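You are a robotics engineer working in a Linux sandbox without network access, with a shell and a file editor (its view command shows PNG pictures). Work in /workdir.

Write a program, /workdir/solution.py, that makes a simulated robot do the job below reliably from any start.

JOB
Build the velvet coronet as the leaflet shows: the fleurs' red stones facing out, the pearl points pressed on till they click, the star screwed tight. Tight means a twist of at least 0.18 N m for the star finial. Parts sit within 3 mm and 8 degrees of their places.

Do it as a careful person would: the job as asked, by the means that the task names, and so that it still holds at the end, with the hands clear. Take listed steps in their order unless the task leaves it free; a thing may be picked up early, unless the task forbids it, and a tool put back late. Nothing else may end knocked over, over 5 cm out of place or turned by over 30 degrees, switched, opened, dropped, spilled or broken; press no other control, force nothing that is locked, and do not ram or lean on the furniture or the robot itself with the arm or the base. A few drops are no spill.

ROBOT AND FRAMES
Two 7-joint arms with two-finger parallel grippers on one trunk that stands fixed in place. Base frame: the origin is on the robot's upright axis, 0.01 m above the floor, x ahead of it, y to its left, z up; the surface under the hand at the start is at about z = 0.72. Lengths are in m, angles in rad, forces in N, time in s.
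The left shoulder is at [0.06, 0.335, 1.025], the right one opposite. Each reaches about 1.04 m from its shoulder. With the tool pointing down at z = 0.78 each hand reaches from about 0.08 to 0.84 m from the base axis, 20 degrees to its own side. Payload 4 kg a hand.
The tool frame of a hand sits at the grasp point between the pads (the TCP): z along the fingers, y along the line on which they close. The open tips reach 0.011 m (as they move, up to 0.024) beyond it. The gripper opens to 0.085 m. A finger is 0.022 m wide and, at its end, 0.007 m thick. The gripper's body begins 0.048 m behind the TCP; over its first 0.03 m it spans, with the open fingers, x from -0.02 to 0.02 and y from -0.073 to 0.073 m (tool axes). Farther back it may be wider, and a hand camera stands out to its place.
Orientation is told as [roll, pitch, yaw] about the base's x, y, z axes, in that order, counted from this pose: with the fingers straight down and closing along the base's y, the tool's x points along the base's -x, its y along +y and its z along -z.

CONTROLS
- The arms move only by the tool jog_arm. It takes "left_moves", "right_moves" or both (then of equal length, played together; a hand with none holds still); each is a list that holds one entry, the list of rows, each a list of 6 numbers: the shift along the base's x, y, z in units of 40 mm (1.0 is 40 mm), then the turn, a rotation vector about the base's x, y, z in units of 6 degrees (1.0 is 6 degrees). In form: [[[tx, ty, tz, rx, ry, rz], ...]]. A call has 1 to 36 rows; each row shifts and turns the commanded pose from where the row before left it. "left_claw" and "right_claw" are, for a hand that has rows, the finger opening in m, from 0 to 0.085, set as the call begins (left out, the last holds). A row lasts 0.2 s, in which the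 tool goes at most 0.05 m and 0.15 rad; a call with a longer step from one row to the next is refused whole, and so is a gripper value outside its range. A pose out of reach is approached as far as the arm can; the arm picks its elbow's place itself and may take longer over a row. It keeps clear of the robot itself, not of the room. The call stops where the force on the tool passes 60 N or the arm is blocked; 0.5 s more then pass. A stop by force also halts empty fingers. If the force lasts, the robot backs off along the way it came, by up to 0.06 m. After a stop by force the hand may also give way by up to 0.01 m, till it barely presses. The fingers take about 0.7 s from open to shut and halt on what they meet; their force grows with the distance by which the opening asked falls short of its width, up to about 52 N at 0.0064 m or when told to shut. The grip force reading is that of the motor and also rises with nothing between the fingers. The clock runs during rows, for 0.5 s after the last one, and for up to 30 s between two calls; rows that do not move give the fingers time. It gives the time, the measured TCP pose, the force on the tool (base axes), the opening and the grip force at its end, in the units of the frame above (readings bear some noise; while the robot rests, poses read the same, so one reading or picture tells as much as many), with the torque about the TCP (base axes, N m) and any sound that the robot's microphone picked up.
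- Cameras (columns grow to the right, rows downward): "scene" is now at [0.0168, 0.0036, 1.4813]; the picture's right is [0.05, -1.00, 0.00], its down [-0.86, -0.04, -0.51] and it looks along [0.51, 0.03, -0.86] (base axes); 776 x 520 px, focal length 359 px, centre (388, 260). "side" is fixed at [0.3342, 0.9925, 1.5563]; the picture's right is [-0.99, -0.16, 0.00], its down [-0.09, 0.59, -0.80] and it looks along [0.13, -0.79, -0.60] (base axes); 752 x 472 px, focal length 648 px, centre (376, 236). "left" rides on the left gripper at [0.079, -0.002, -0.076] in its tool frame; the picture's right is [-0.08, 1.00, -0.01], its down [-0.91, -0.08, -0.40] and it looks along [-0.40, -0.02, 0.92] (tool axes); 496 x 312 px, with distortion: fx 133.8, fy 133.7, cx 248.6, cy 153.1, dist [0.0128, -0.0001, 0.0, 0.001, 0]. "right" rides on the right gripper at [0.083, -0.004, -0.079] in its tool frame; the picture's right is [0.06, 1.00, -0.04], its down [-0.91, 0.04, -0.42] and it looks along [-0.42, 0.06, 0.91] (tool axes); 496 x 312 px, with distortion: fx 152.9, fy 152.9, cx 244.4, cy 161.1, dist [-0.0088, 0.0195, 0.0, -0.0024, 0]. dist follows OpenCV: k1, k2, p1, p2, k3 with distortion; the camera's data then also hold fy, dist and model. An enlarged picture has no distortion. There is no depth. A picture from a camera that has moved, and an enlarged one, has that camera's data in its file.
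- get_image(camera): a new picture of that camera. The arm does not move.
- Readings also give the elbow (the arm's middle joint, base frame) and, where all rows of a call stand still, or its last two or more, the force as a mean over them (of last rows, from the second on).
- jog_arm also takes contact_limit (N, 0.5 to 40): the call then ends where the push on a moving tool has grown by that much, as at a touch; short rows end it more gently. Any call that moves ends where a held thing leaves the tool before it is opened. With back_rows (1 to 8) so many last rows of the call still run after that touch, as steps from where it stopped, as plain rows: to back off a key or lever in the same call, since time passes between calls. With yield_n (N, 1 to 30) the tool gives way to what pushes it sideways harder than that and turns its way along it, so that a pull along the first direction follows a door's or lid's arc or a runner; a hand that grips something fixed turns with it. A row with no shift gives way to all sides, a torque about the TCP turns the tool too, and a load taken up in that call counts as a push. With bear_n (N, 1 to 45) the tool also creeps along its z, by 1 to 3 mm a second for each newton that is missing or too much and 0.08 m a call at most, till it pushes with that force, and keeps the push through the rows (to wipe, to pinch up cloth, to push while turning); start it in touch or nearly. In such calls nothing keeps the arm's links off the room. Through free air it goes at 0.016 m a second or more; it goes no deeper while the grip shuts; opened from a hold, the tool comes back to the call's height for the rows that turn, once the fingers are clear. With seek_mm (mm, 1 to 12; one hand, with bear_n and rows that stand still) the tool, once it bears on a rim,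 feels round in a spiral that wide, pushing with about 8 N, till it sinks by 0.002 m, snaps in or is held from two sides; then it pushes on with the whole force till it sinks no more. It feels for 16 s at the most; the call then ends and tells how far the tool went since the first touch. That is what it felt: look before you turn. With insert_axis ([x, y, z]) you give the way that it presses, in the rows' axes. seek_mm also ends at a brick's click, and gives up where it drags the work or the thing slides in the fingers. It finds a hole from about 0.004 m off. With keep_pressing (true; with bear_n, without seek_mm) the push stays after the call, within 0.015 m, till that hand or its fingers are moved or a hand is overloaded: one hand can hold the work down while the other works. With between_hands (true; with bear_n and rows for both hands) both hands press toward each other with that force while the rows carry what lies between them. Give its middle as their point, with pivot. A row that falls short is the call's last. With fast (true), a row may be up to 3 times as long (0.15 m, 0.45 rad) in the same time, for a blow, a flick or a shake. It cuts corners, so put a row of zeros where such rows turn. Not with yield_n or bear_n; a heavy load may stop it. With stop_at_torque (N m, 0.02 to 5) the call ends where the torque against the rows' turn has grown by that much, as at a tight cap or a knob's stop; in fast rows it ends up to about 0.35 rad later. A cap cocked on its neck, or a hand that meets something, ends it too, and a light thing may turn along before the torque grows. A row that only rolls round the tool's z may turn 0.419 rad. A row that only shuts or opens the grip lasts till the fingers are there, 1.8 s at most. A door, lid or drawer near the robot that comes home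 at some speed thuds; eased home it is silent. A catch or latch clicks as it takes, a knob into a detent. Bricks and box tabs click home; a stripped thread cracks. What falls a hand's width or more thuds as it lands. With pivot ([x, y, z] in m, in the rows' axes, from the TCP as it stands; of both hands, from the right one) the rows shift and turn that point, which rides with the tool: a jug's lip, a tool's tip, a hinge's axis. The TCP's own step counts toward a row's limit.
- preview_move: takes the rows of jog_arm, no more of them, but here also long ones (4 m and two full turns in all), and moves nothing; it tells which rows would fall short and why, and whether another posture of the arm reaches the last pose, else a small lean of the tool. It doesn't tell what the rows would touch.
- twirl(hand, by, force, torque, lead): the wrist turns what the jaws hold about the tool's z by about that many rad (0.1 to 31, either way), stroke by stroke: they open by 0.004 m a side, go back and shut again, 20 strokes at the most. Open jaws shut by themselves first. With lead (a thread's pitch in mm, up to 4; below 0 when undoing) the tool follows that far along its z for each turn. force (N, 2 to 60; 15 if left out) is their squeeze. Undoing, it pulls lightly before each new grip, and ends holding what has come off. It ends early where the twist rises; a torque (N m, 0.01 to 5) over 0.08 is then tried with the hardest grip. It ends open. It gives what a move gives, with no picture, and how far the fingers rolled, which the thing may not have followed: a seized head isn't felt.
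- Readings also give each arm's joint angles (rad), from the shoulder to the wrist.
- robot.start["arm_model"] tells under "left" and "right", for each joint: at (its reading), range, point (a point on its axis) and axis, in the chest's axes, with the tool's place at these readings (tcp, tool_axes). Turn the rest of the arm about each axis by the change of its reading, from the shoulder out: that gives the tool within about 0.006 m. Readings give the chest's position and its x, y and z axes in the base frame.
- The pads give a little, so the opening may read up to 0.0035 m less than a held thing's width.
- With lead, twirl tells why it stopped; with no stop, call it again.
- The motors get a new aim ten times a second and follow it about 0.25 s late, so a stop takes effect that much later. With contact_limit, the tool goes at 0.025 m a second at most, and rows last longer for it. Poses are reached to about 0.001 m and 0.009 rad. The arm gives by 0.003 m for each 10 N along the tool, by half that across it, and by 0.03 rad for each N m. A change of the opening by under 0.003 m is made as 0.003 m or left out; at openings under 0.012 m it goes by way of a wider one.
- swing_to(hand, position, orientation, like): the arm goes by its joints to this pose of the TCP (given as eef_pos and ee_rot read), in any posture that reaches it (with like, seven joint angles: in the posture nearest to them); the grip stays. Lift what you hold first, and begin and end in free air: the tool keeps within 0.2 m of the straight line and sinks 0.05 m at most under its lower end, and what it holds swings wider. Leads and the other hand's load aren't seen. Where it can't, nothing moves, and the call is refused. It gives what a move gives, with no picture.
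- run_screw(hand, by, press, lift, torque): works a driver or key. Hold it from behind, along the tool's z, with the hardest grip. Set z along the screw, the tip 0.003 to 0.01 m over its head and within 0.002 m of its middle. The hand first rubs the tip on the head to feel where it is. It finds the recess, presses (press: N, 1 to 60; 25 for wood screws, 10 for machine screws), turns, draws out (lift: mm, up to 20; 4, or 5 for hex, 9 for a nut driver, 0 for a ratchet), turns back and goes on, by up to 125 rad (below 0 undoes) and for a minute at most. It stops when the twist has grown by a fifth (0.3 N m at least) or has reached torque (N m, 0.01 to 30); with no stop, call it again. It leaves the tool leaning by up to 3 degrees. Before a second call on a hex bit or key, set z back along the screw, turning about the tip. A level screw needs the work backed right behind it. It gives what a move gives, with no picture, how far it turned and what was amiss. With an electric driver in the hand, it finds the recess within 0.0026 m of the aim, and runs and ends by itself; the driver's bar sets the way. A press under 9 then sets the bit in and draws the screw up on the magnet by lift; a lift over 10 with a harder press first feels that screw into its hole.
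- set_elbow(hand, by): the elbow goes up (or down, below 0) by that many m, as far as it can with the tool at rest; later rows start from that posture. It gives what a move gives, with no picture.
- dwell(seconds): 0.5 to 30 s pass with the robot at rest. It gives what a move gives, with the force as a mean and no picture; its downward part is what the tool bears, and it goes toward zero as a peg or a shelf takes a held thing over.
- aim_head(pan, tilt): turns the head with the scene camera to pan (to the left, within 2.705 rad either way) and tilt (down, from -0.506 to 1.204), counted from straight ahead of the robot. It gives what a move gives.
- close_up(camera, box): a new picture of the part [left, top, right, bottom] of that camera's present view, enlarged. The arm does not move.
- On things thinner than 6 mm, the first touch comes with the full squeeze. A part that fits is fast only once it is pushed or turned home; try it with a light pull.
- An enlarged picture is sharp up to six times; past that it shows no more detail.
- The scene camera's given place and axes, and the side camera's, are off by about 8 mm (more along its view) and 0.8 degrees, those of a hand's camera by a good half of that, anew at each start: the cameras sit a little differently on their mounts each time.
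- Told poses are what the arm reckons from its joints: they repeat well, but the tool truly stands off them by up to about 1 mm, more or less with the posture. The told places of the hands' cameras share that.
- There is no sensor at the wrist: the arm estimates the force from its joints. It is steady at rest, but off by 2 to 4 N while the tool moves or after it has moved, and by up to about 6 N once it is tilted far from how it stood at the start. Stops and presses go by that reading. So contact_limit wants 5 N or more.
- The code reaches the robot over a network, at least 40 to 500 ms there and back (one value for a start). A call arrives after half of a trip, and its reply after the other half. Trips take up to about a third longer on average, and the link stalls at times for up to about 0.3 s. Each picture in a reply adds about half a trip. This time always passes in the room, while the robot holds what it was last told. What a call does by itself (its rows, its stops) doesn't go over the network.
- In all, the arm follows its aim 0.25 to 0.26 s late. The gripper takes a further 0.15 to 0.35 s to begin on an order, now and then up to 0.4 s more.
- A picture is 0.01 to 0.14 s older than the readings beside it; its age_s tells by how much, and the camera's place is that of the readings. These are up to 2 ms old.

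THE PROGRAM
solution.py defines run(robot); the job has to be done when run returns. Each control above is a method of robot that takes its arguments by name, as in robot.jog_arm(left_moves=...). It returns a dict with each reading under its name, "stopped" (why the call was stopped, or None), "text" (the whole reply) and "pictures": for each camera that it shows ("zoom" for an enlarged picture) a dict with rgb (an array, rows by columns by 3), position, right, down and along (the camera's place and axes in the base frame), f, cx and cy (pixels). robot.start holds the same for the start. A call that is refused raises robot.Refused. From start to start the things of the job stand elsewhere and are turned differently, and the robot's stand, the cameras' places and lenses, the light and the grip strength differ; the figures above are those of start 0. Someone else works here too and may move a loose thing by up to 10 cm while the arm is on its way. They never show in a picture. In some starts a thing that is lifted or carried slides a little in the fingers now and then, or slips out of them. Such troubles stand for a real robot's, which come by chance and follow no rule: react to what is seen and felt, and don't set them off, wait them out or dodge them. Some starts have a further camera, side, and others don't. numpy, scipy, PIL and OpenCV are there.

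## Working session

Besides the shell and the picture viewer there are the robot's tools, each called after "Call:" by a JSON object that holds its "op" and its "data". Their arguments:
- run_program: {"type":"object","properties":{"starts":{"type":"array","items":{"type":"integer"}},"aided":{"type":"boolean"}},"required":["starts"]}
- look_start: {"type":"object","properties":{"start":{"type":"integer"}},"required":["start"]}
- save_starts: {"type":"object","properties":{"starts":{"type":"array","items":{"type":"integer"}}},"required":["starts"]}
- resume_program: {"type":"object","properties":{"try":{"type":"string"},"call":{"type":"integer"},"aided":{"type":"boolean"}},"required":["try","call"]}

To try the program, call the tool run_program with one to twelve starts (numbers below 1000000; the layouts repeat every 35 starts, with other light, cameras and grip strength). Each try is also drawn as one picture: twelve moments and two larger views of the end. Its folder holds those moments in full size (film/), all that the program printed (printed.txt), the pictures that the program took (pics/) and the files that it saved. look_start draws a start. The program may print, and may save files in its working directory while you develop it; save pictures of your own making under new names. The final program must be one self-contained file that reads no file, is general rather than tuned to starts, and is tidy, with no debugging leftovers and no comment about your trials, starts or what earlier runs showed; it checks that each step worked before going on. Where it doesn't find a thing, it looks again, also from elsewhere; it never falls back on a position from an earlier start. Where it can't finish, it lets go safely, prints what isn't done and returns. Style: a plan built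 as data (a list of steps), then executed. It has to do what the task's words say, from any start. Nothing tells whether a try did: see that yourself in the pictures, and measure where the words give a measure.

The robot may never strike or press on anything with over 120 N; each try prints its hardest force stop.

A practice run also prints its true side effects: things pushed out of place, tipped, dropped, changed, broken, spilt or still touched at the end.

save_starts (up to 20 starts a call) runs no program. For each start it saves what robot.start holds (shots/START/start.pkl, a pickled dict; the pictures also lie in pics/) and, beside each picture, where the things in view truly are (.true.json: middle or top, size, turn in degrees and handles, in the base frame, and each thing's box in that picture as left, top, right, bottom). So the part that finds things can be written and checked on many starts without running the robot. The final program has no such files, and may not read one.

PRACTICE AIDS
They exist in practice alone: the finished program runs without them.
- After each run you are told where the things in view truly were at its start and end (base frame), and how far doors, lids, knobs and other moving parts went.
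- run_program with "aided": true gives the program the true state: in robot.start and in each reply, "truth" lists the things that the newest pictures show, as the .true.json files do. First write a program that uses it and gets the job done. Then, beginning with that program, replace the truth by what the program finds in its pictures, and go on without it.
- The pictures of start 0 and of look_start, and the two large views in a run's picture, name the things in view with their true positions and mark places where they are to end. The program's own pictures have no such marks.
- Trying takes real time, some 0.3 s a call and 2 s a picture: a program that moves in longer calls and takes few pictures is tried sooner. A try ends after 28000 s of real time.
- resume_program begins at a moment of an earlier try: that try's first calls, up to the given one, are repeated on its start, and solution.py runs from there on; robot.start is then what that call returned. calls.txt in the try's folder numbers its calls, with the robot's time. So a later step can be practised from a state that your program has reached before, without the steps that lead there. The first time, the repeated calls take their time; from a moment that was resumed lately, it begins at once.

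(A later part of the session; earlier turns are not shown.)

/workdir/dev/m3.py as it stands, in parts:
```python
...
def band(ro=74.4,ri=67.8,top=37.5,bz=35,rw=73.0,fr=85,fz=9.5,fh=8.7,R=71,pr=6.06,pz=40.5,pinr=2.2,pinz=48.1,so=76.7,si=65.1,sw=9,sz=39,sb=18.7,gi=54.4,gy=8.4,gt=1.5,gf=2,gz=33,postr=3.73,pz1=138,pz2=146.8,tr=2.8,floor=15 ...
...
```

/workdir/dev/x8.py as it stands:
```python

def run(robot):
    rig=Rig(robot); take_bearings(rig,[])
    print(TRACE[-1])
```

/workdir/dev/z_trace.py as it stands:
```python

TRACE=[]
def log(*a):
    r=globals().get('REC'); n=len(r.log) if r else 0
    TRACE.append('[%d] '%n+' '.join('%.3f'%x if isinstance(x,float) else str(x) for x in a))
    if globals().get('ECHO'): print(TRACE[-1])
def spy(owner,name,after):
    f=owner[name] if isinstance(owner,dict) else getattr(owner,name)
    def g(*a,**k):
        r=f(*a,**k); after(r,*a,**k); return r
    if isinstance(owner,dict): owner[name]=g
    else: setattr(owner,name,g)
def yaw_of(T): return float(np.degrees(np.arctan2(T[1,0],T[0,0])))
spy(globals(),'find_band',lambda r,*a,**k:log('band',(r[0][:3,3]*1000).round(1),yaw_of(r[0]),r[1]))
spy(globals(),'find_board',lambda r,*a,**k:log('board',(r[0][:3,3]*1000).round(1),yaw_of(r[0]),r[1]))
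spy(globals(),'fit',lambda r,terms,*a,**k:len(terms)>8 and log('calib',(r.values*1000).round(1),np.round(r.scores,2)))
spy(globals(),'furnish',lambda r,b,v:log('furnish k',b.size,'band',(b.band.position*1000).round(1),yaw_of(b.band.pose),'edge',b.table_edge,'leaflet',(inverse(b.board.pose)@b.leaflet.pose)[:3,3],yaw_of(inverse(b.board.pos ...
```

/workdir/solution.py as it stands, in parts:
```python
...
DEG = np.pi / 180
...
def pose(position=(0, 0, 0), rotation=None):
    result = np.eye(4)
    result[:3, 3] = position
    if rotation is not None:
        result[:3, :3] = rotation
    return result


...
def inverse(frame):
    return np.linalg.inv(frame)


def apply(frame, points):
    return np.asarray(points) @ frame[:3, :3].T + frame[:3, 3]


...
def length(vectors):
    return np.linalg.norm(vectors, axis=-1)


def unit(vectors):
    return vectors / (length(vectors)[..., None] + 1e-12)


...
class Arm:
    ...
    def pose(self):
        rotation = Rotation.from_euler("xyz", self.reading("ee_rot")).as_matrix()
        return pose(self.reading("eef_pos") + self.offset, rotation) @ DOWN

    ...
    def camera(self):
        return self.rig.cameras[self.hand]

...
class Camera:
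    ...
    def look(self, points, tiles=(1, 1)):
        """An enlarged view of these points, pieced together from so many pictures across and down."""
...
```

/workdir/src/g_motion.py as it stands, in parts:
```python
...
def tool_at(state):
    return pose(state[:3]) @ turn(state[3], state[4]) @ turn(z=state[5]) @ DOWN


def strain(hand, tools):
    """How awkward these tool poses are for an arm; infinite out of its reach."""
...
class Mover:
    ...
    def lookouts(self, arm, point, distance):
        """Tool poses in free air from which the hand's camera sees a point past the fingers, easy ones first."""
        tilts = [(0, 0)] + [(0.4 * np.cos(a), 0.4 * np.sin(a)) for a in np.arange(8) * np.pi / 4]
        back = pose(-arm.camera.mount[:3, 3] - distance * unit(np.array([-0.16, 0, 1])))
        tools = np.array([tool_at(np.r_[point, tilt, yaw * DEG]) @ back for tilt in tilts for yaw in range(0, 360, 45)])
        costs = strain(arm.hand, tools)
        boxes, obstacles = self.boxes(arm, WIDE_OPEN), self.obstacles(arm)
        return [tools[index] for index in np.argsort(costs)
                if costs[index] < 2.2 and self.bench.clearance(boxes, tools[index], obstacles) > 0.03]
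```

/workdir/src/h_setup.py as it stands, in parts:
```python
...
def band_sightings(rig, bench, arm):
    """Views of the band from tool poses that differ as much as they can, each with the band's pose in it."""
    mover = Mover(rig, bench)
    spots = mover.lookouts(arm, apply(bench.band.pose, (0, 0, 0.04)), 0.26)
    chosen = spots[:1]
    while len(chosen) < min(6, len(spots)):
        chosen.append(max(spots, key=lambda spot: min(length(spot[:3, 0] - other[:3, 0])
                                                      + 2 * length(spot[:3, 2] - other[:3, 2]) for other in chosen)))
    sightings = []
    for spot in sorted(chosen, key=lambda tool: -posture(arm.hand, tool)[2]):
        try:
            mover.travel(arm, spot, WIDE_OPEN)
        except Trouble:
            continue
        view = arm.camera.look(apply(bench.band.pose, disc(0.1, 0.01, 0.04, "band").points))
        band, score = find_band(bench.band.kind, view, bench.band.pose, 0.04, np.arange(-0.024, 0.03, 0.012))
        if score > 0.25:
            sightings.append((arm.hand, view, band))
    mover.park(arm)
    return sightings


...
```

```bash
cd /workdir; cat runs/01[12]*/trace.txt
```

```text
[5] band [494.2  70.  696.3] 79.558 0.558
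[5] board [494.9  69.1 695.1] -100.101 0.828
[5] furnish k 1.025 band [468.8  66.5 738. ] -100.101 edge 0.384 leaflet [-0.023  0.212 -0.009] -2.938
[7] band [471.3  59.9 721.4] -101.084 0.526
[9] band [472.   49.9 723.8] -101.321 0.652
[11] band [475.3  53.  719.5] -101.016 0.571
[13] band [478.8  49.3 723.5] -101.225 0.595
[15] band [481.8  55.8 720.7] -101.167 0.610
[17] band [481.9  55.6 721.1] -100.964 0.611
[20] band [473.2  57.7 727.8] -101.133 0.620
[22] band [479.7  60.3 728.6] -101.281 0.638
[24] band [477.9  61.1 728.3] -101.230 0.603
[26] band [482.7  54.9 727.7] -101.272 0.617
[28] band [477.1  52.  726.3] -101.322 0.631
[30] band [479.3  53.2 728.8] -101.119 0.612
[37] band [494.1  69.8 696.5] -100.248 0.581
[37] calib [  8.   -9.7 -10.7   0.1  -0.  -24.2 -20.8   0.7   0.1  -0.5   4.6   5.8 -15.8   6.6   7.   20.4   1.    5.7   2.4   0.  -12.9   0.8  -1.2   1.5   8.7  -0.7  -3.1   4.3] [0.54 0.66 0.58 0.6  0.62 0.6  0.62 0.63 0.6  0.59 0.62 0.6  0.59]
[37] board [477.2  56.8 727.1] -101.441 0.836
[37] furnish k 1.004 band [476.9  56.7 727.3] -101.487 edge 0.395 leaflet [-0.017  0.219 -0.009] -2.973
[5] band [663.2  39.7 723.2] 10.635 0.533
[5] board [661.5  39.5 724.7] -79.681 0.770
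[5] furnish k 1.025 band [651.   38.9 738. ] -79.681 edge 0.364 leaflet [ 0.068  0.204 -0.009] 3.601
[7] band [678.3  42.8 729.4] -78.870 0.626
[9] band [671.8  43.6 725.9] -79.017 0.626
[11] band [674.1  45.3 728.8] -78.725 0.643
[13] band [670.2  39.2 728.3] -78.903 0.630
[15] band [675.9  37.  729.3] -78.764 0.623
[17] band [676.5  38.  728. ] -78.926 0.653
[20] band [669.4  36.8 731.9] -79.033 0.646
[22] band [669.1  38.3 732.8] -78.918 0.673
[24] band [670.9  43.  733.7] -79.021 0.672
[26] band [677.   40.6 734.4] -79.109 0.645
[28] band [677.1  41.3 735.7] -79.030 0.679
[30] band [675.4  35.1 733.7] -79.012 0.602
[37] band [662.   39.9 724.4] -79.735 0.644
[37] calib [ 23.1   1.5  -8.6  -0.1   0.    9.2   5.   -0.1  -0.6  -0.5   9.5  -1.9   2.4  11.2 -10.7  -4.2  -2.5  -2.   -4.6  -7.8  -5.9   4.4   2.   -0.7   3.9  -8.3   3.    0.8] [0.64 0.61 0.45 0.62 0.62 0.65 0.64 0.63 0.68 0.64 0.64 0.63 0.69]
[37] board [673.5  40.3 730.3] -79.204 0.850
[37] furnish k 1.030 band [674.1  40.4 729.4] -79.155 edge 0.370 leaflet [ 0.065  0.21  -0.008] 3.392
```

```bash
cd /workdir && python3 - <<'EOF'
s=open('src/g_motion.py').read()
old=s[s.index("        back = pose(-arm.camera.mount"):s.index("        costs = strain(arm.hand, tools)")]
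s=s.replace(old,'''        backs = [pose(-arm.camera.mount[:3, 3] - distance * unit(np.array([-0.1, side, 1]))) for side in (-0.45, 0.45)]
        tools = np.array([tool_at(np.r_[point, tilt, yaw * DEG]) @ back
                          for tilt in tilts for yaw in range(0, 360, 45) for back in backs])
''')
open('src/g_motion.py','w').write(s)
s=open('src/h_setup.py').read()
old=s[s.index("    chosen = spots[:1]"):s.index("    sightings = []\n")]
s=s.replace(old,'''    marks = [apply(inverse(spot), bench.band.position) for spot in spots]
    traits = np.array([np.r_[spot[:3, 0], 2 * spot[:3, 2], 5 * spot[:3, 3], 5 * mark] for spot, mark in zip(spots, marks)])
    chosen = [0][:len(spots)]
    while len(chosen) < min(6, len(spots)):
        chosen.append(length(traits[:, None] - traits[chosen]).min(1).argmax())
''')
s=s.replace("for spot in sorted(chosen, key=","for spot in sorted((spots[index] for index in chosen), key=")
s=s.replace('''            sightings.append((arm.hand, view, band))
''','''            sightings.append((arm.hand, view, band))
        if len(sightings) in (2, 4):
            arm.camera.look(apply(arm.pose, list(itertools.product((-0.012, 0.012), (-0.055, 0.055), (-0.02, 0.015)))))
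''')
open('src/h_setup.py','w').write(s)
EOF
cat src/[a-h]_*.py dev/x8.py dev/z_trace.py dev/z_dev.py > solution.py; python3 -c "import solution"
```

```text
(no output)
```

Call:
{"op": "run_program", "data": {"starts": [0,1,2,3,4,5,6,8,12,15,17,19], "aided": true}}

```text
start 0: the program ran to its end; ended at 74 s after 41 calls; force stops 0; side effects: none; picture: runs/012_start0/film.png
truly, at the start (base frame, m): coronet band middle [0.476, 0.056, 0.803], turned -101.0 degrees; velvet dome middle [0.447, 0.278, 0.765], turned -101.0 degrees; silver arch middle [0.554, 0.257, 0.77], turned -101.0 degrees; gold arch middle [0.614, 0.245, 0.773], turned -101.0 degrees; gold fleur middle [0.348, -0.066, 0.759], turned 82.0 degrees; gold fleur middle [0.415, -0.08, 0.759], turned 79.0 degrees; gold fleur middle [0.481, -0.093, 0.759], turned 79.0 degrees; gold fleur middle [0.548, -0.106, 0.759], turned 79.0 degrees; gold collar middle [0.296, -0.234, 0.73], turned 133.0 degrees; blue orb middle [0.425, -0.205, 0.742], turned -101.0 degrees; pearl point middle [0.347, -0.111, 0.735], turned 94.0 degrees; pearl point middle [0.403, -0.137, 0.745], turned -101.0 degrees; pearl point middle [0.421, -0.256, 0.732], turned -102.0 degrees; pearl point middle [0.537, -0.163, 0.745], turned -101.0 degrees; star finial middle [0.47, -0.327, 0.726], turned -119.0 degrees; coronet board middle [0.476, 0.056, 0.732], turned -101.0 degrees
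truly, at the end (base frame, m): coronet band middle [0.476, 0.056, 0.803], turned -101.0 degrees; velvet dome middle [0.447, 0.278, 0.765], turned -101.0 degrees; silver arch middle [0.554, 0.257, 0.77], turned -101.0 degrees; gold arch middle [0.614, 0.245, 0.773], turned -101.0 degrees; gold fleur middle [0.348, -0.066, 0.759], turned 82.0 degrees; gold fleur middle [0.415, -0.08, 0.759], turned 79.0 degrees; gold fleur middle [0.481, -0.093, 0.759], turned 79.0 degrees; gold fleur middle [0.548, -0.106, 0.759], turned 79.0 degrees; gold collar middle [0.296, -0.234, 0.73], turned 133.0 degrees; blue orb middle [0.425, -0.205, 0.742], turned -101.0 degrees; pearl point middle [0.347, -0.111, 0.735], turned 94.0 degrees; pearl point middle [0.403, -0.137, 0.745], turned -101.0 degrees; pearl point middle [0.421, -0.256, 0.732], turned -102.0 degrees; pearl point middle [0.537, -0.163, 0.745], turned -101.0 degrees; star finial middle [0.47, -0.327, 0.726], turned -119.0 degrees
[41] furnish k 1.001 band [476.8  56.8 727.9] -101.104 edge 0.394 leaflet [-0.017  0.219 -0.009] -2.988
real 65 wait 47 cpu 12 calls 41 pics 23

start 1: the program ran to its end; ended at 76 s after 41 calls; force stops 0; side effects: none; picture: runs/012_start1/film.png
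truly, at the start (base frame, m): coronet band middle [0.554, 0.046, 0.814], turned -80.0 degrees; velvet dome middle [0.448, 0.243, 0.777], turned -80.0 degrees; silver arch middle [0.555, 0.262, 0.782], turned -80.0 degrees; gold arch middle [0.615, 0.272, 0.785], turned -80.0 degrees; gold fleur middle [0.472, -0.094, 0.77], turned 92.0 degrees; gold fleur middle [0.545, -0.103, 0.771], turned 100.0 degrees; gold fleur middle [0.612, -0.091, 0.771], turned 100.0 degrees; gold fleur middle [0.679, -0.08, 0.771], turned 100.0 degrees; gold collar middle [0.492, -0.201, 0.745], turned -161.0 degrees; blue orb middle [0.662, -0.279, 0.745], turned 12.0 degrees; pearl point middle [0.48, -0.304, 0.739], turned 14.0 degrees; pearl point middle [0.444, -0.195, 0.744], turned -152.0 degrees; pearl point middle [0.622, -0.149, 0.757], turned -80.0 degrees; pearl point middle [0.607, -0.291, 0.739], turned -169.0 degrees; star finial middle [0.726, -0.248, 0.742], turned -166.0 degrees; coronet board middle [0.554, 0.046, 0.744], turned -80.0 degrees
truly, at the end (base frame, m): coronet band middle [0.554, 0.046, 0.814], turned -80.0 degrees; velvet dome middle [0.448, 0.243, 0.777], turned -80.0 degrees; silver arch middle [0.555, 0.262, 0.782], turned -80.0 degrees; gold arch middle [0.615, 0.272, 0.785], turned -80.0 degrees; gold fleur middle [0.472, -0.094, 0.77], turned 92.0 degrees; gold fleur middle [0.545, -0.103, 0.771], turned 100.0 degrees; gold fleur middle [0.612, -0.091, 0.771], turned 100.0 degrees; gold fleur middle [0.679, -0.08, 0.771], turned 100.0 degrees; gold collar middle [0.492, -0.201, 0.745], turned -161.0 degrees; blue orb middle [0.662, -0.279, 0.745], turned 12.0 degrees; pearl point middle [0.48, -0.304, 0.739], turned 14.0 degrees; pearl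 point middle [0.444, -0.195, 0.744], turned -152.0 degrees; pearl point middle [0.622, -0.149, 0.757], turned -80.0 degrees; pearl point middle [0.607, -0.291, 0.739], turned -169.0 degrees; star finial middle [0.726, -0.248, 0.742], turned -166.0 degrees
[41] furnish k 1.000 band [553.7  45.8 740.1] -80.180 edge 0.375 leaflet [-0.001  0.201 -0.009] -4.965
real 66 wait 45 cpu 14 calls 41 pics 23

start 2: the program ran to its end; ended at 83 s after 41 calls; force stops 0; side effects: none; picture: runs/012_start2/film.png
truly, at the start (base frame, m): coronet band middle [0.487, 0.019, 0.823], turned -94.0 degrees; velvet dome middle [0.451, 0.331, 0.784], turned 126.0 degrees; silver arch middle [0.542, 0.236, 0.789], turned -94.0 degrees; gold arch middle [0.605, 0.231, 0.792], turned -94.0 degrees; gold fleur middle [0.372, -0.105, 0.777], turned 76.0 degrees; gold fleur middle [0.442, -0.129, 0.778], turned 86.0 degrees; gold fleur middle [0.512, -0.134, 0.778], turned 86.0 degrees; gold fleur middle [0.582, -0.138, 0.778], turned 86.0 degrees; gold collar middle [0.356, -0.248, 0.751], turned -55.0 degrees; blue orb middle [0.538, -0.29, 0.76], turned 44.0 degrees; pearl point middle [0.491, -0.279, 0.753], turned 75.0 degrees; pearl point middle [0.478, -0.314, 0.749], turned -94.0 degrees; pearl point middle [0.508, -0.194, 0.764], turned -94.0 degrees; pearl point middle [0.6, -0.296, 0.753], turned -51.0 degrees; star finial middle [0.622, -0.316, 0.744], turned -81.0 degrees; coronet board middle [0.487, 0.019, 0.75], turned -94.0 degrees
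truly, at the end (base frame, m): coronet band middle [0.487, 0.019, 0.823], turned -94.0 degrees; velvet dome middle [0.451, 0.331, 0.784], turned 126.0 degrees; silver arch middle [0.542, 0.236, 0.789], turned -94.0 degrees; gold arch middle [0.605, 0.231, 0.792], turned -94.0 degrees; gold fleur middle [0.372, -0.105, 0.777], turned 76.0 degrees; gold fleur middle [0.442, -0.129, 0.778], turned 86.0 degrees; gold fleur middle [0.512, -0.134, 0.778], turned 86.0 degrees; gold fleur middle [0.582, -0.138, 0.778], turned 86.0 degrees; gold collar middle [0.356, -0.248, 0.751], turned -55.0 degrees; blue orb middle [0.538, -0.29, 0.76], turned 44.0 degrees; pearl point middle [0.491, -0.279, 0.753], turned 75.0 degrees; pearl point middle [0.478, -0.314, 0.749], turned -94.0 degrees; pearl point middle [0.508, -0.194, 0.764], turned -94.0 degrees; pearl point middle [0.6, -0.296, 0.753], turned -51.0 degrees; star finial middle [0.622, -0.316, 0.744], turned -81.0 degrees
[41] furnish k 1.037 band [487.4  18.6 745.8] -94.000 edge 0.374 leaflet [ 0.063  0.205 -0.009] -4.886
real 67 wait 49 cpu 14 calls 41 pics 23

start 3: the program ran to its end; ended at 94 s after 41 calls; force stops 0; side effects: none; picture: runs/012_start3/film.png
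truly, at the start (base frame, m): coronet band middle [0.45, 0.024, 0.815], turned -94.0 degrees; velvet dome middle [0.396, 0.24, 0.778], turned -94.0 degrees; silver arch middle [0.504, 0.232, 0.783], turned -94.0 degrees; gold arch middle [0.565, 0.227, 0.786], turned -94.0 degrees; gold fleur middle [0.348, -0.093, 0.771], turned 86.0 degrees; gold fleur middle [0.405, -0.117, 0.772], turned 86.0 degrees; gold fleur middle [0.473, -0.122, 0.772], turned 86.0 degrees; gold fleur middle [0.54, -0.128, 0.772], turned 86.0 degrees; gold collar middle [0.319, -0.233, 0.746], turned 33.0 degrees; blue orb middle [0.347, -0.318, 0.746], turned -141.0 degrees; pearl point middle [0.313, -0.142, 0.748], turned 25.0 degrees; pearl point middle [0.419, -0.28, 0.748], turned 176.0 degrees; pearl point middle [0.416, -0.322, 0.74], turned -24.0 degrees; pearl point middle [0.47, -0.332, 0.74], turned -137.0 degrees; star finial middle [0.541, -0.333, 0.739], turned 14.0 degrees; coronet board middle [0.45, 0.024, 0.745], turned -94.0 degrees
truly, at the end (base frame, m): coronet band middle [0.45, 0.024, 0.815], turned -94.0 degrees; velvet dome middle [0.396, 0.24, 0.778], turned -94.0 degrees; silver arch middle [0.504, 0.232, 0.783], turned -94.0 degrees; gold arch middle [0.565, 0.227, 0.786], turned -94.0 degrees; gold fleur middle [0.348, -0.093, 0.771], turned 86.0 degrees; gold fleur middle [0.405, -0.117, 0.772], turned 86.0 degrees; gold fleur middle [0.473, -0.122, 0.772], turned 86.0 degrees; gold fleur middle [0.54, -0.128, 0.772], turned 86.0 degrees; gold collar middle [0.319, -0.233, 0.746], turned 33.0 degrees; blue orb middle [0.347, -0.318, 0.746], turned -141.0 degrees; pearl point middle [0.313, -0.142, 0.748], turned 25.0 degrees; pearl point middle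 [0.419, -0.28, 0.748], turned 176.0 degrees; pearl point middle [0.416, -0.322, 0.74], turned -24.0 degrees; pearl point middle [0.47, -0.332, 0.74], turned -137.0 degrees; star finial middle [0.541, -0.333, 0.739], turned 14.0 degrees
[41] furnish k 0.994 band [449.8  24.2 741.2] -94.339 edge 0.387 leaflet [ 0.036  0.18  -0.009] 3.431
real 75 wait 57 cpu 12 calls 41 pics 23

start 4: the program ran to its end; ended at 65 s after 41 calls; force stops 0; side effects: none; picture: runs/012_start4/film.png
truly, at the start (base frame, m): coronet band middle [0.577, 0.05, 0.808], turned -76.0 degrees; velvet dome middle [0.452, 0.247, 0.769], turned -76.0 degrees; silver arch middle [0.562, 0.274, 0.774], turned -76.0 degrees; gold arch middle [0.624, 0.289, 0.777], turned -76.0 degrees; gold fleur middle [0.522, -0.135, 0.762], turned 112.0 degrees; gold fleur middle [0.579, -0.104, 0.763], turned 104.0 degrees; gold fleur middle [0.648, -0.087, 0.763], turned 104.0 degrees; gold fleur middle [0.716, -0.07, 0.763], turned 104.0 degrees; gold collar middle [0.563, -0.239, 0.736], turned -76.0 degrees; blue orb middle [0.602, -0.267, 0.745], turned -110.0 degrees; pearl point middle [0.53, -0.187, 0.748], turned -25.0 degrees; pearl point middle [0.538, -0.276, 0.738], turned 159.0 degrees; pearl point middle [0.507, -0.222, 0.738], turned -179.0 degrees; pearl point middle [0.745, -0.23, 0.738], turned -119.0 degrees; star finial middle [0.755, -0.275, 0.728], turned -62.0 degrees; coronet board middle [0.577, 0.05, 0.734], turned -76.0 degrees
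truly, at the end (base frame, m): coronet band middle [0.577, 0.05, 0.808], turned -76.0 degrees; velvet dome middle [0.452, 0.247, 0.769], turned -76.0 degrees; silver arch middle [0.562, 0.274, 0.774], turned -76.0 degrees; gold arch middle [0.624, 0.289, 0.777], turned -76.0 degrees; gold fleur middle [0.522, -0.135, 0.762], turned 112.0 degrees; gold fleur middle [0.579, -0.104, 0.763], turned 104.0 degrees; gold fleur middle [0.648, -0.087, 0.763], turned 104.0 degrees; gold fleur middle [0.716, -0.07, 0.763], turned 104.0 degrees; gold collar middle [0.563, -0.239, 0.736], turned -76.0 degrees; blue orb middle [0.602, -0.267, 0.745], turned -110.0 degrees; pearl point middle [0.53, -0.187, 0.748], turned -25.0 degrees; pearl point middle [0.538, -0.276, 0.738], turned 159.0 degrees; pearl point middle [0.507, -0.222, 0.738], turned -179.0 degrees; pearl point middle [0.745, -0.23, 0.738], turned -119.0 degrees; star finial middle [0.755, -0.275, 0.728], turned -62.0 degrees
[41] furnish k 1.039 band [576.8  50.  730.3] -76.028 edge 0.375 leaflet [-0.054  0.195 -0.009] -0.015
real 64 wait 42 cpu 14 calls 41 pics 23

start 5: the program ran to its end; ended at 89 s after 41 calls; force stops 0; side effects: none; picture: runs/012_start5/film.png
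truly, at the start (base frame, m): coronet band middle [0.535, 0.011, 0.813], turned -95.0 degrees; velvet dome middle [0.479, 0.239, 0.774], turned -95.0 degrees; silver arch middle [0.592, 0.23, 0.779], turned -95.0 degrees; gold arch middle [0.603, 0.319, 0.782], turned 174.0 degrees; gold fleur middle [0.416, -0.132, 0.768], turned 85.0 degrees; gold fleur middle [0.488, -0.138, 0.768], turned 85.0 degrees; gold fleur middle [0.559, -0.143, 0.768], turned 85.0 degrees; gold fleur middle [0.63, -0.149, 0.768], turned 85.0 degrees; gold collar middle [0.477, -0.301, 0.74], turned -94.0 degrees; blue orb middle [0.391, -0.265, 0.749], turned 62.0 degrees; pearl point middle [0.434, -0.292, 0.742], turned 20.0 degrees; pearl point middle [0.393, -0.18, 0.742], turned 39.0 degrees; pearl point middle [0.538, -0.346, 0.733], turned 71.0 degrees; pearl point middle [0.647, -0.303, 0.742], turned 147.0 degrees; star finial middle [0.601, -0.302, 0.742], turned 129.0 degrees; coronet board middle [0.535, 0.011, 0.739], turned -95.0 degrees
truly, at the end (base frame, m): coronet band middle [0.535, 0.011, 0.813], turned -95.0 degrees; velvet dome middle [0.479, 0.239, 0.774], turned -95.0 degrees; silver arch middle [0.592, 0.23, 0.779], turned -95.0 degrees; gold arch middle [0.603, 0.319, 0.782], turned 174.0 degrees; gold fleur middle [0.416, -0.132, 0.768], turned 85.0 degrees; gold fleur middle [0.488, -0.138, 0.768], turned 85.0 degrees; gold fleur middle [0.559, -0.143, 0.768], turned 85.0 degrees; gold fleur middle [0.63, -0.149, 0.768], turned 85.0 degrees; gold collar middle [0.477, -0.301, 0.74], turned -94.0 degrees; blue orb middle [0.391, -0.265, 0.749], turned 62.0 degrees; pearl point middle [0.434, -0.292, 0.742], turned 20.0 degrees; pearl point middle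 [0.393, -0.18, 0.742], turned 39.0 degrees; pearl point middle [0.538, -0.346, 0.733], turned 71.0 degrees; pearl point middle [0.647, -0.303, 0.742], turned 147.0 degrees; star finial middle [0.601, -0.302, 0.742], turned 129.0 degrees
[41] furnish k 1.049 band [535.4  10.9 734.8] -94.498 edge 0.374 leaflet [ 0.017  0.198 -0.009] -3.563
real 74 wait 55 cpu 13 calls 41 pics 23

start 6: the program ran to its end; ended at 69 s after 41 calls; force stops 0; side effects: none; picture: runs/012_start6/film.png
truly, at the start (base frame, m): coronet band middle [0.674, 0.041, 0.807], turned -79.0 degrees; velvet dome middle [0.561, 0.245, 0.768], turned -79.0 degrees; silver arch middle [0.672, 0.266, 0.773], turned -79.0 degrees; gold arch middle [0.735, 0.278, 0.776], turned -79.0 degrees; gold fleur middle [0.602, -0.114, 0.761], turned 103.0 degrees; gold fleur middle [0.667, -0.114, 0.762], turned 101.0 degrees; gold fleur middle [0.737, -0.101, 0.762], turned 101.0 degrees; gold fleur middle [0.807, -0.088, 0.762], turned 101.0 degrees; gold collar middle [0.686, -0.295, 0.731], turned 8.0 degrees; blue orb middle [0.726, -0.232, 0.744], turned -79.0 degrees; pearl point middle [0.589, -0.221, 0.737], turned -134.0 degrees; pearl point middle [0.634, -0.253, 0.737], turned -87.0 degrees; pearl point middle [0.609, -0.287, 0.737], turned 134.0 degrees; pearl point middle [0.832, -0.284, 0.728], turned -152.0 degrees; star finial middle [0.889, -0.262, 0.727], turned -10.0 degrees; coronet board middle [0.674, 0.041, 0.733], turned -79.0 degrees
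truly, at the end (base frame, m): coronet band middle [0.674, 0.041, 0.807], turned -79.0 degrees; velvet dome middle [0.561, 0.245, 0.768], turned -79.0 degrees; silver arch middle [0.672, 0.266, 0.773], turned -79.0 degrees; gold arch middle [0.735, 0.278, 0.776], turned -79.0 degrees; gold fleur middle [0.602, -0.114, 0.761], turned 103.0 degrees; gold fleur middle [0.667, -0.114, 0.762], turned 101.0 degrees; gold fleur middle [0.737, -0.101, 0.762], turned 101.0 degrees; gold fleur middle [0.807, -0.088, 0.762], turned 101.0 degrees; gold collar middle [0.686, -0.295, 0.731], turned 8.0 degrees; blue orb middle [0.726, -0.232, 0.744], turned -79.0 degrees; pearl point middle [0.589, -0.221, 0.737], turned -134.0 degrees; pearl point middle [0.634, -0.253, 0.737], turned -87.0 degrees; pearl point middle [0.609, -0.287, 0.737], turned 134.0 degrees; pearl point middle [0.832, -0.284, 0.728], turned -152.0 degrees; star finial middle [0.889, -0.262, 0.727], turned -10.0 degrees
[41] furnish k 1.040 band [674.1  40.1 729.6] -79.440 edge 0.374 leaflet [ 0.064  0.212 -0.008] 3.428
real 66 wait 47 cpu 12 calls 41 pics 23

start 8: the program ran to its end; ended at 75 s after 41 calls; force stops 0; side effects: none; picture: runs/012_start8/film.png
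truly, at the start (base frame, m): coronet band middle [0.479, 0.057, 0.808], turned -76.0 degrees; velvet dome middle [0.353, 0.253, 0.769], turned -76.0 degrees; silver arch middle [0.463, 0.281, 0.774], turned -76.0 degrees; gold arch middle [0.525, 0.297, 0.777], turned -76.0 degrees; gold fleur middle [0.406, -0.102, 0.762], turned 90.0 degrees; gold fleur middle [0.481, -0.098, 0.763], turned 104.0 degrees; gold fleur middle [0.55, -0.08, 0.763], turned 104.0 degrees; gold fleur middle [0.618, -0.063, 0.763], turned 104.0 degrees; gold collar middle [0.439, -0.218, 0.736], turned -32.0 degrees; blue orb middle [0.547, -0.212, 0.745], turned -76.0 degrees; pearl point middle [0.506, -0.284, 0.729], turned 29.0 degrees; pearl point middle [0.54, -0.252, 0.738], turned 27.0 degrees; pearl point middle [0.454, -0.297, 0.729], turned 178.0 degrees; pearl point middle [0.706, -0.254, 0.729], turned 106.0 degrees; star finial middle [0.595, -0.266, 0.728], turned 167.0 degrees; coronet board middle [0.479, 0.057, 0.734], turned -76.0 degrees
truly, at the end (base frame, m): coronet band middle [0.479, 0.057, 0.808], turned -76.0 degrees; velvet dome middle [0.353, 0.253, 0.769], turned -76.0 degrees; silver arch middle [0.463, 0.281, 0.774], turned -76.0 degrees; gold arch middle [0.525, 0.297, 0.777], turned -76.0 degrees; gold fleur middle [0.406, -0.102, 0.762], turned 90.0 degrees; gold fleur middle [0.481, -0.098, 0.763], turned 104.0 degrees; gold fleur middle [0.55, -0.08, 0.763], turned 104.0 degrees; gold fleur middle [0.618, -0.063, 0.763], turned 104.0 degrees; gold collar middle [0.439, -0.218, 0.736], turned -32.0 degrees; blue orb middle [0.547, -0.212, 0.745], turned -76.0 degrees; pearl point middle [0.506, -0.284, 0.729], turned 29.0 degrees; pearl point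 middle [0.54, -0.252, 0.738], turned 27.0 degrees; pearl point middle [0.454, -0.297, 0.729], turned 178.0 degrees; pearl point middle [0.706, -0.254, 0.729], turned 106.0 degrees; star finial middle [0.595, -0.266, 0.728], turned 167.0 degrees
[41] furnish k 1.041 band [478.3  56.9 730. ] -75.889 edge 0.374 leaflet [ 0.1    0.187 -0.009] 2.093
real 65 wait 48 cpu 12 calls 41 pics 23

start 12: the program ran to its end; ended at 74 s after 39 calls; force stops 0; side effects: none; picture: runs/012_start12/film.png
truly, at the start (base frame, m): coronet band middle [0.64, 0.056, 0.82], turned -127.0 degrees; velvet dome middle [0.709, 0.266, 0.783], turned -127.0 degrees; silver arch middle [0.795, 0.202, 0.787], turned -127.0 degrees; gold arch middle [0.844, 0.166, 0.79], turned -127.0 degrees; gold fleur middle [0.468, -0.011, 0.776], turned 48.0 degrees; gold fleur middle [0.528, -0.039, 0.777], turned 53.0 degrees; gold fleur middle [0.582, -0.079, 0.777], turned 53.0 degrees; gold fleur middle [0.635, -0.119, 0.777], turned 53.0 degrees; gold collar middle [0.374, -0.108, 0.751], turned 99.0 degrees; blue orb middle [0.499, -0.258, 0.751], turned 76.0 degrees; pearl point middle [0.479, -0.193, 0.753], turned -160.0 degrees; pearl point middle [0.385, -0.177, 0.745], turned -73.0 degrees; pearl point middle [0.365, -0.15, 0.745], turned -92.0 degrees; pearl point middle [0.42, -0.231, 0.745], turned 42.0 degrees; star finial middle [0.515, -0.299, 0.744], turned -127.0 degrees; coronet board middle [0.64, 0.056, 0.75], turned -127.0 degrees
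truly, at the end (base frame, m): coronet band middle [0.64, 0.056, 0.82], turned -127.0 degrees; velvet dome middle [0.709, 0.266, 0.783], turned -127.0 degrees; silver arch middle [0.795, 0.202, 0.787], turned -127.0 degrees; gold arch middle [0.844, 0.166, 0.79], turned -127.0 degrees; gold fleur middle [0.468, -0.011, 0.776], turned 48.0 degrees; gold fleur middle [0.528, -0.039, 0.777], turned 53.0 degrees; gold fleur middle [0.582, -0.079, 0.777], turned 53.0 degrees; gold fleur middle [0.635, -0.119, 0.777], turned 53.0 degrees; gold collar middle [0.374, -0.108, 0.751], turned 99.0 degrees; blue orb middle [0.499, -0.258, 0.751], turned 76.0 degrees; pearl point middle [0.479, -0.193, 0.753], turned -160.0 degrees; pearl point middle [0.385, -0.177, 0.745], turned -73.0 degrees; pearl point middle [0.365, -0.15, 0.745], turned -92.0 degrees; pearl point middle [0.42, -0.231, 0.745], turned 42.0 degrees; star finial middle [0.515, -0.299, 0.744], turned -127.0 degrees
[39] furnish k 0.988 band [639.6  55.5 745.8] -126.653 edge 0.383 leaflet [-0.072  0.216 -0.008] -0.825
real 67 wait 49 cpu 11 calls 39 pics 21

start 15: the program ran to its end; ended at 87 s after 41 calls; force stops 0; side effects: none; picture: runs/012_start15/film.png
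truly, at the start (base frame, m): coronet band middle [0.572, -0.02, 0.813], turned -93.0 degrees; velvet dome middle [0.513, 0.196, 0.776], turned -93.0 degrees; silver arch middle [0.621, 0.19, 0.781], turned -93.0 degrees; gold arch middle [0.638, 0.283, 0.784], turned -3.0 degrees; gold fleur middle [0.461, -0.133, 0.769], turned 103.0 degrees; gold fleur middle [0.529, -0.162, 0.77], turned 87.0 degrees; gold fleur middle [0.597, -0.166, 0.77], turned 87.0 degrees; gold fleur middle [0.665, -0.17, 0.77], turned 87.0 degrees; gold collar middle [0.416, -0.294, 0.744], turned 159.0 degrees; blue orb middle [0.556, -0.285, 0.753], turned -93.0 degrees; pearl point middle [0.484, -0.352, 0.738], turned 168.0 degrees; pearl point middle [0.491, -0.33, 0.743], turned -75.0 degrees; pearl point middle [0.439, -0.218, 0.746], turned 35.0 degrees; pearl point middle [0.639, -0.365, 0.738], turned 57.0 degrees; star finial middle [0.617, -0.387, 0.737], turned 56.0 degrees; coronet board middle [0.572, -0.02, 0.743], turned -93.0 degrees
truly, at the end (base frame, m): coronet band middle [0.572, -0.02, 0.813], turned -93.0 degrees; velvet dome middle [0.513, 0.196, 0.776], turned -93.0 degrees; silver arch middle [0.621, 0.19, 0.781], turned -93.0 degrees; gold arch middle [0.638, 0.283, 0.784], turned -3.0 degrees; gold fleur middle [0.461, -0.133, 0.769], turned 103.0 degrees; gold fleur middle [0.529, -0.162, 0.77], turned 87.0 degrees; gold fleur middle [0.597, -0.166, 0.77], turned 87.0 degrees; gold fleur middle [0.665, -0.17, 0.77], turned 87.0 degrees; gold collar middle [0.416, -0.294, 0.744], turned 159.0 degrees; blue orb middle [0.556, -0.285, 0.753], turned -93.0 degrees; pearl point middle [0.484, -0.352, 0.738], turned 168.0 degrees; pearl point middle [0.491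, -0.33, 0.743], turned -75.0 degrees; pearl point middle [0.439, -0.218, 0.746], turned 35.0 degrees; pearl point middle [0.639, -0.365, 0.738], turned 57.0 degrees; star finial middle [0.617, -0.387, 0.737], turned 56.0 degrees
[41] furnish k 0.997 band [571.5 -19.7 739.2] -93.294 edge 0.375 leaflet [-0.069  0.184 -0.009] -4.479
real 74 wait 53 cpu 12 calls 41 pics 23

start 17: the program ran to its end; ended at 79 s after 34 calls; force stops 0; side effects: none; picture: runs/012_start17/film.png
truly, at the start (base frame, m): coronet band middle [0.574, 0.057, 0.816], turned -100.0 degrees; velvet dome middle [0.523, 0.385, 0.778], turned -158.0 degrees; silver arch middle [0.652, 0.266, 0.783], turned -100.0 degrees; gold arch middle [0.715, 0.255, 0.786], turned -100.0 degrees; gold fleur middle [0.439, -0.091, 0.771], turned 79.0 degrees; gold fleur middle [0.513, -0.084, 0.772], turned 80.0 degrees; gold fleur middle [0.582, -0.097, 0.772], turned 80.0 degrees; gold fleur middle [0.651, -0.109, 0.772], turned 80.0 degrees; gold collar middle [0.439, -0.151, 0.745], turned -129.0 degrees; blue orb middle [0.589, -0.288, 0.747], turned -165.0 degrees; pearl point middle [0.547, -0.256, 0.747], turned 2.0 degrees; pearl point middle [0.413, -0.269, 0.738], turned 65.0 degrees; pearl point middle [0.571, -0.156, 0.757], turned -100.0 degrees; pearl point middle [0.64, -0.168, 0.757], turned -100.0 degrees; star finial middle [0.669, -0.306, 0.737], turned 71.0 degrees; coronet board middle [0.574, 0.057, 0.743], turned -100.0 degrees
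truly, at the end (base frame, m): coronet band middle [0.523, 0.045, 0.816], turned -100.0 degrees; velvet dome middle [0.523, 0.385, 0.778], turned -158.0 degrees; silver arch middle [0.652, 0.266, 0.783], turned -100.0 degrees; gold arch middle [0.715, 0.255, 0.786], turned -100.0 degrees; gold fleur middle [0.439, -0.091, 0.771], turned 79.0 degrees; gold fleur middle [0.513, -0.084, 0.772], turned 80.0 degrees; gold fleur middle [0.582, -0.097, 0.772], turned 80.0 degrees; gold fleur middle [0.651, -0.109, 0.772], turned 80.0 degrees; gold collar middle [0.439, -0.151, 0.745], turned -129.0 degrees; blue orb middle [0.589, -0.288, 0.747], turned -165.0 degrees; pearl point middle [0.547, -0.256, 0.747], turned 2.0 degrees; pearl point middle [0.413, -0.269, 0.738], turned 65.0 degrees; pearl point middle [0.571, -0.156, 0.757], turned -100.0 degrees; pearl point middle [0.64, -0.168, 0.757], turned -100.0 degrees; star finial middle [0.669, -0.306, 0.737], turned 71.0 degrees
CRASH Traceback (most recent call last):
  File "solution.py", line 1347, in run
    try: _run(REC)
         ~~~~^^^^^
  File "solution.py", line 1300, in run
    rig=Rig(robot); take_bearings(rig,[])
                    ~~~~~~~~~~~~~^^^^^^^^
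  File "solution.py", line 1287, in take_bearings
    raise Trouble("the hands' cameras have not seen the band well enough")
<run_path>.Trouble: the hands' cameras have not seen the band well enough

real 64 wait 45 cpu 9 calls 34 pics 16

start 19: the program ran to its end; ended at 81 s after 41 calls; force stops 0; side effects: none; picture: runs/012_start19/film.png
truly, at the start (base frame, m): coronet band middle [0.458, -0.071, 0.822], turned -89.0 degrees; velvet dome middle [0.382, 0.143, 0.784], turned -89.0 degrees; silver arch middle [0.493, 0.145, 0.789], turned -89.0 degrees; gold arch middle [0.592, 0.201, 0.787], turned 177.0 degrees; gold fleur middle [0.365, -0.191, 0.777], turned 76.0 degrees; gold fleur middle [0.426, -0.219, 0.778], turned 91.0 degrees; gold fleur middle [0.494, -0.217, 0.778], turned 91.0 degrees; gold fleur middle [0.563, -0.216, 0.778], turned 91.0 degrees; gold collar middle [0.342, -0.395, 0.749], turned -36.0 degrees; blue orb middle [0.425, -0.387, 0.76], turned -151.0 degrees; pearl point middle [0.484, -0.407, 0.745], turned -89.0 degrees; pearl point middle [0.528, -0.41, 0.745], turned 150.0 degrees; pearl point middle [0.495, -0.276, 0.764], turned -89.0 degrees; pearl point middle [0.564, -0.275, 0.764], turned -89.0 degrees; star finial middle [0.589, -0.409, 0.744], turned 49.0 degrees; coronet board middle [0.458, -0.071, 0.75], turned -89.0 degrees
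truly, at the end (base frame, m): coronet band middle [0.458, -0.071, 0.822], turned -89.0 degrees; velvet dome middle [0.382, 0.143, 0.784], turned -89.0 degrees; silver arch middle [0.493, 0.145, 0.789], turned -89.0 degrees; gold arch middle [0.592, 0.201, 0.787], turned 177.0 degrees; gold fleur middle [0.365, -0.191, 0.777], turned 76.0 degrees; gold fleur middle [0.426, -0.219, 0.778], turned 91.0 degrees; gold fleur middle [0.494, -0.217, 0.778], turned 91.0 degrees; gold fleur middle [0.563, -0.216, 0.778], turned 91.0 degrees; gold collar middle [0.342, -0.395, 0.749], turned -36.0 degrees; blue orb middle [0.425, -0.387, 0.76], turned -151.0 degrees; pearl point middle [0.484, -0.407, 0.745], turned -89.0 degrees; pearl point middle [0.528, -0.41, 0.745], turned 150.0 degrees; pearl point middle [0.495, -0.276, 0.764], turned -89.0 degrees; pearl point middle [0.564, -0.275, 0.764], turned -89.0 degrees; star finial middle [0.589, -0.409, 0.744], turned 49.0 degrees
[41] furnish k 1.012 band [457.7 -71.7 746.7] -89.198 edge 0.377 leaflet [ 0.107  0.189 -0.009] -4.292
real 73 wait 51 cpu 13 calls 41 pics 23
```

```bash
cd /workdir; ls runs
```

```text
002_start0
003_start0
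004_start9
005_start9
006_start7
007_start7
008_start7
009_start7
010_start7
011_start0
011_start6
012_start0
012_start1
012_start12
012_start15
012_start17
012_start19
012_start2
012_start3
012_start4
012_start5
012_start6
012_start8
```

```bash
cd /workdir && ls && wc -l src/*.py dev/*.py
```

```text
dev
mont.py
pics
runs
shots
solution.py
src
start0
tab.py
view
    83 src/a_geom.py
   349 src/b_vision.py
   157 src/c_models.py
   156 src/d_rig.py
   156 src/e_parts.py
    93 src/f_bench.py
   133 src/g_motion.py
   170 src/h_setup.py
    33 dev/ba0.py
    57 dev/devlib.py
    18 dev/k1.py
     4 dev/m1.py
    28 dev/m2.py
    29 dev/m3.py
    11 dev/m4.py
    40 dev/m5.py
    18 dev/m6.py
    20 dev/m7.py
    26 dev/shelf.py
    19 dev/x1.py
    55 dev/x2.py
    46 dev/x3.py
    51 dev/x4.py
    15 dev/x5.py
    11 dev/x6.py
    29 dev/x7.py
     4 dev/x8.py
    60 dev/xlib.py
    34 dev/z_dev.py
    17 dev/z_trace.py
  1922 total
```

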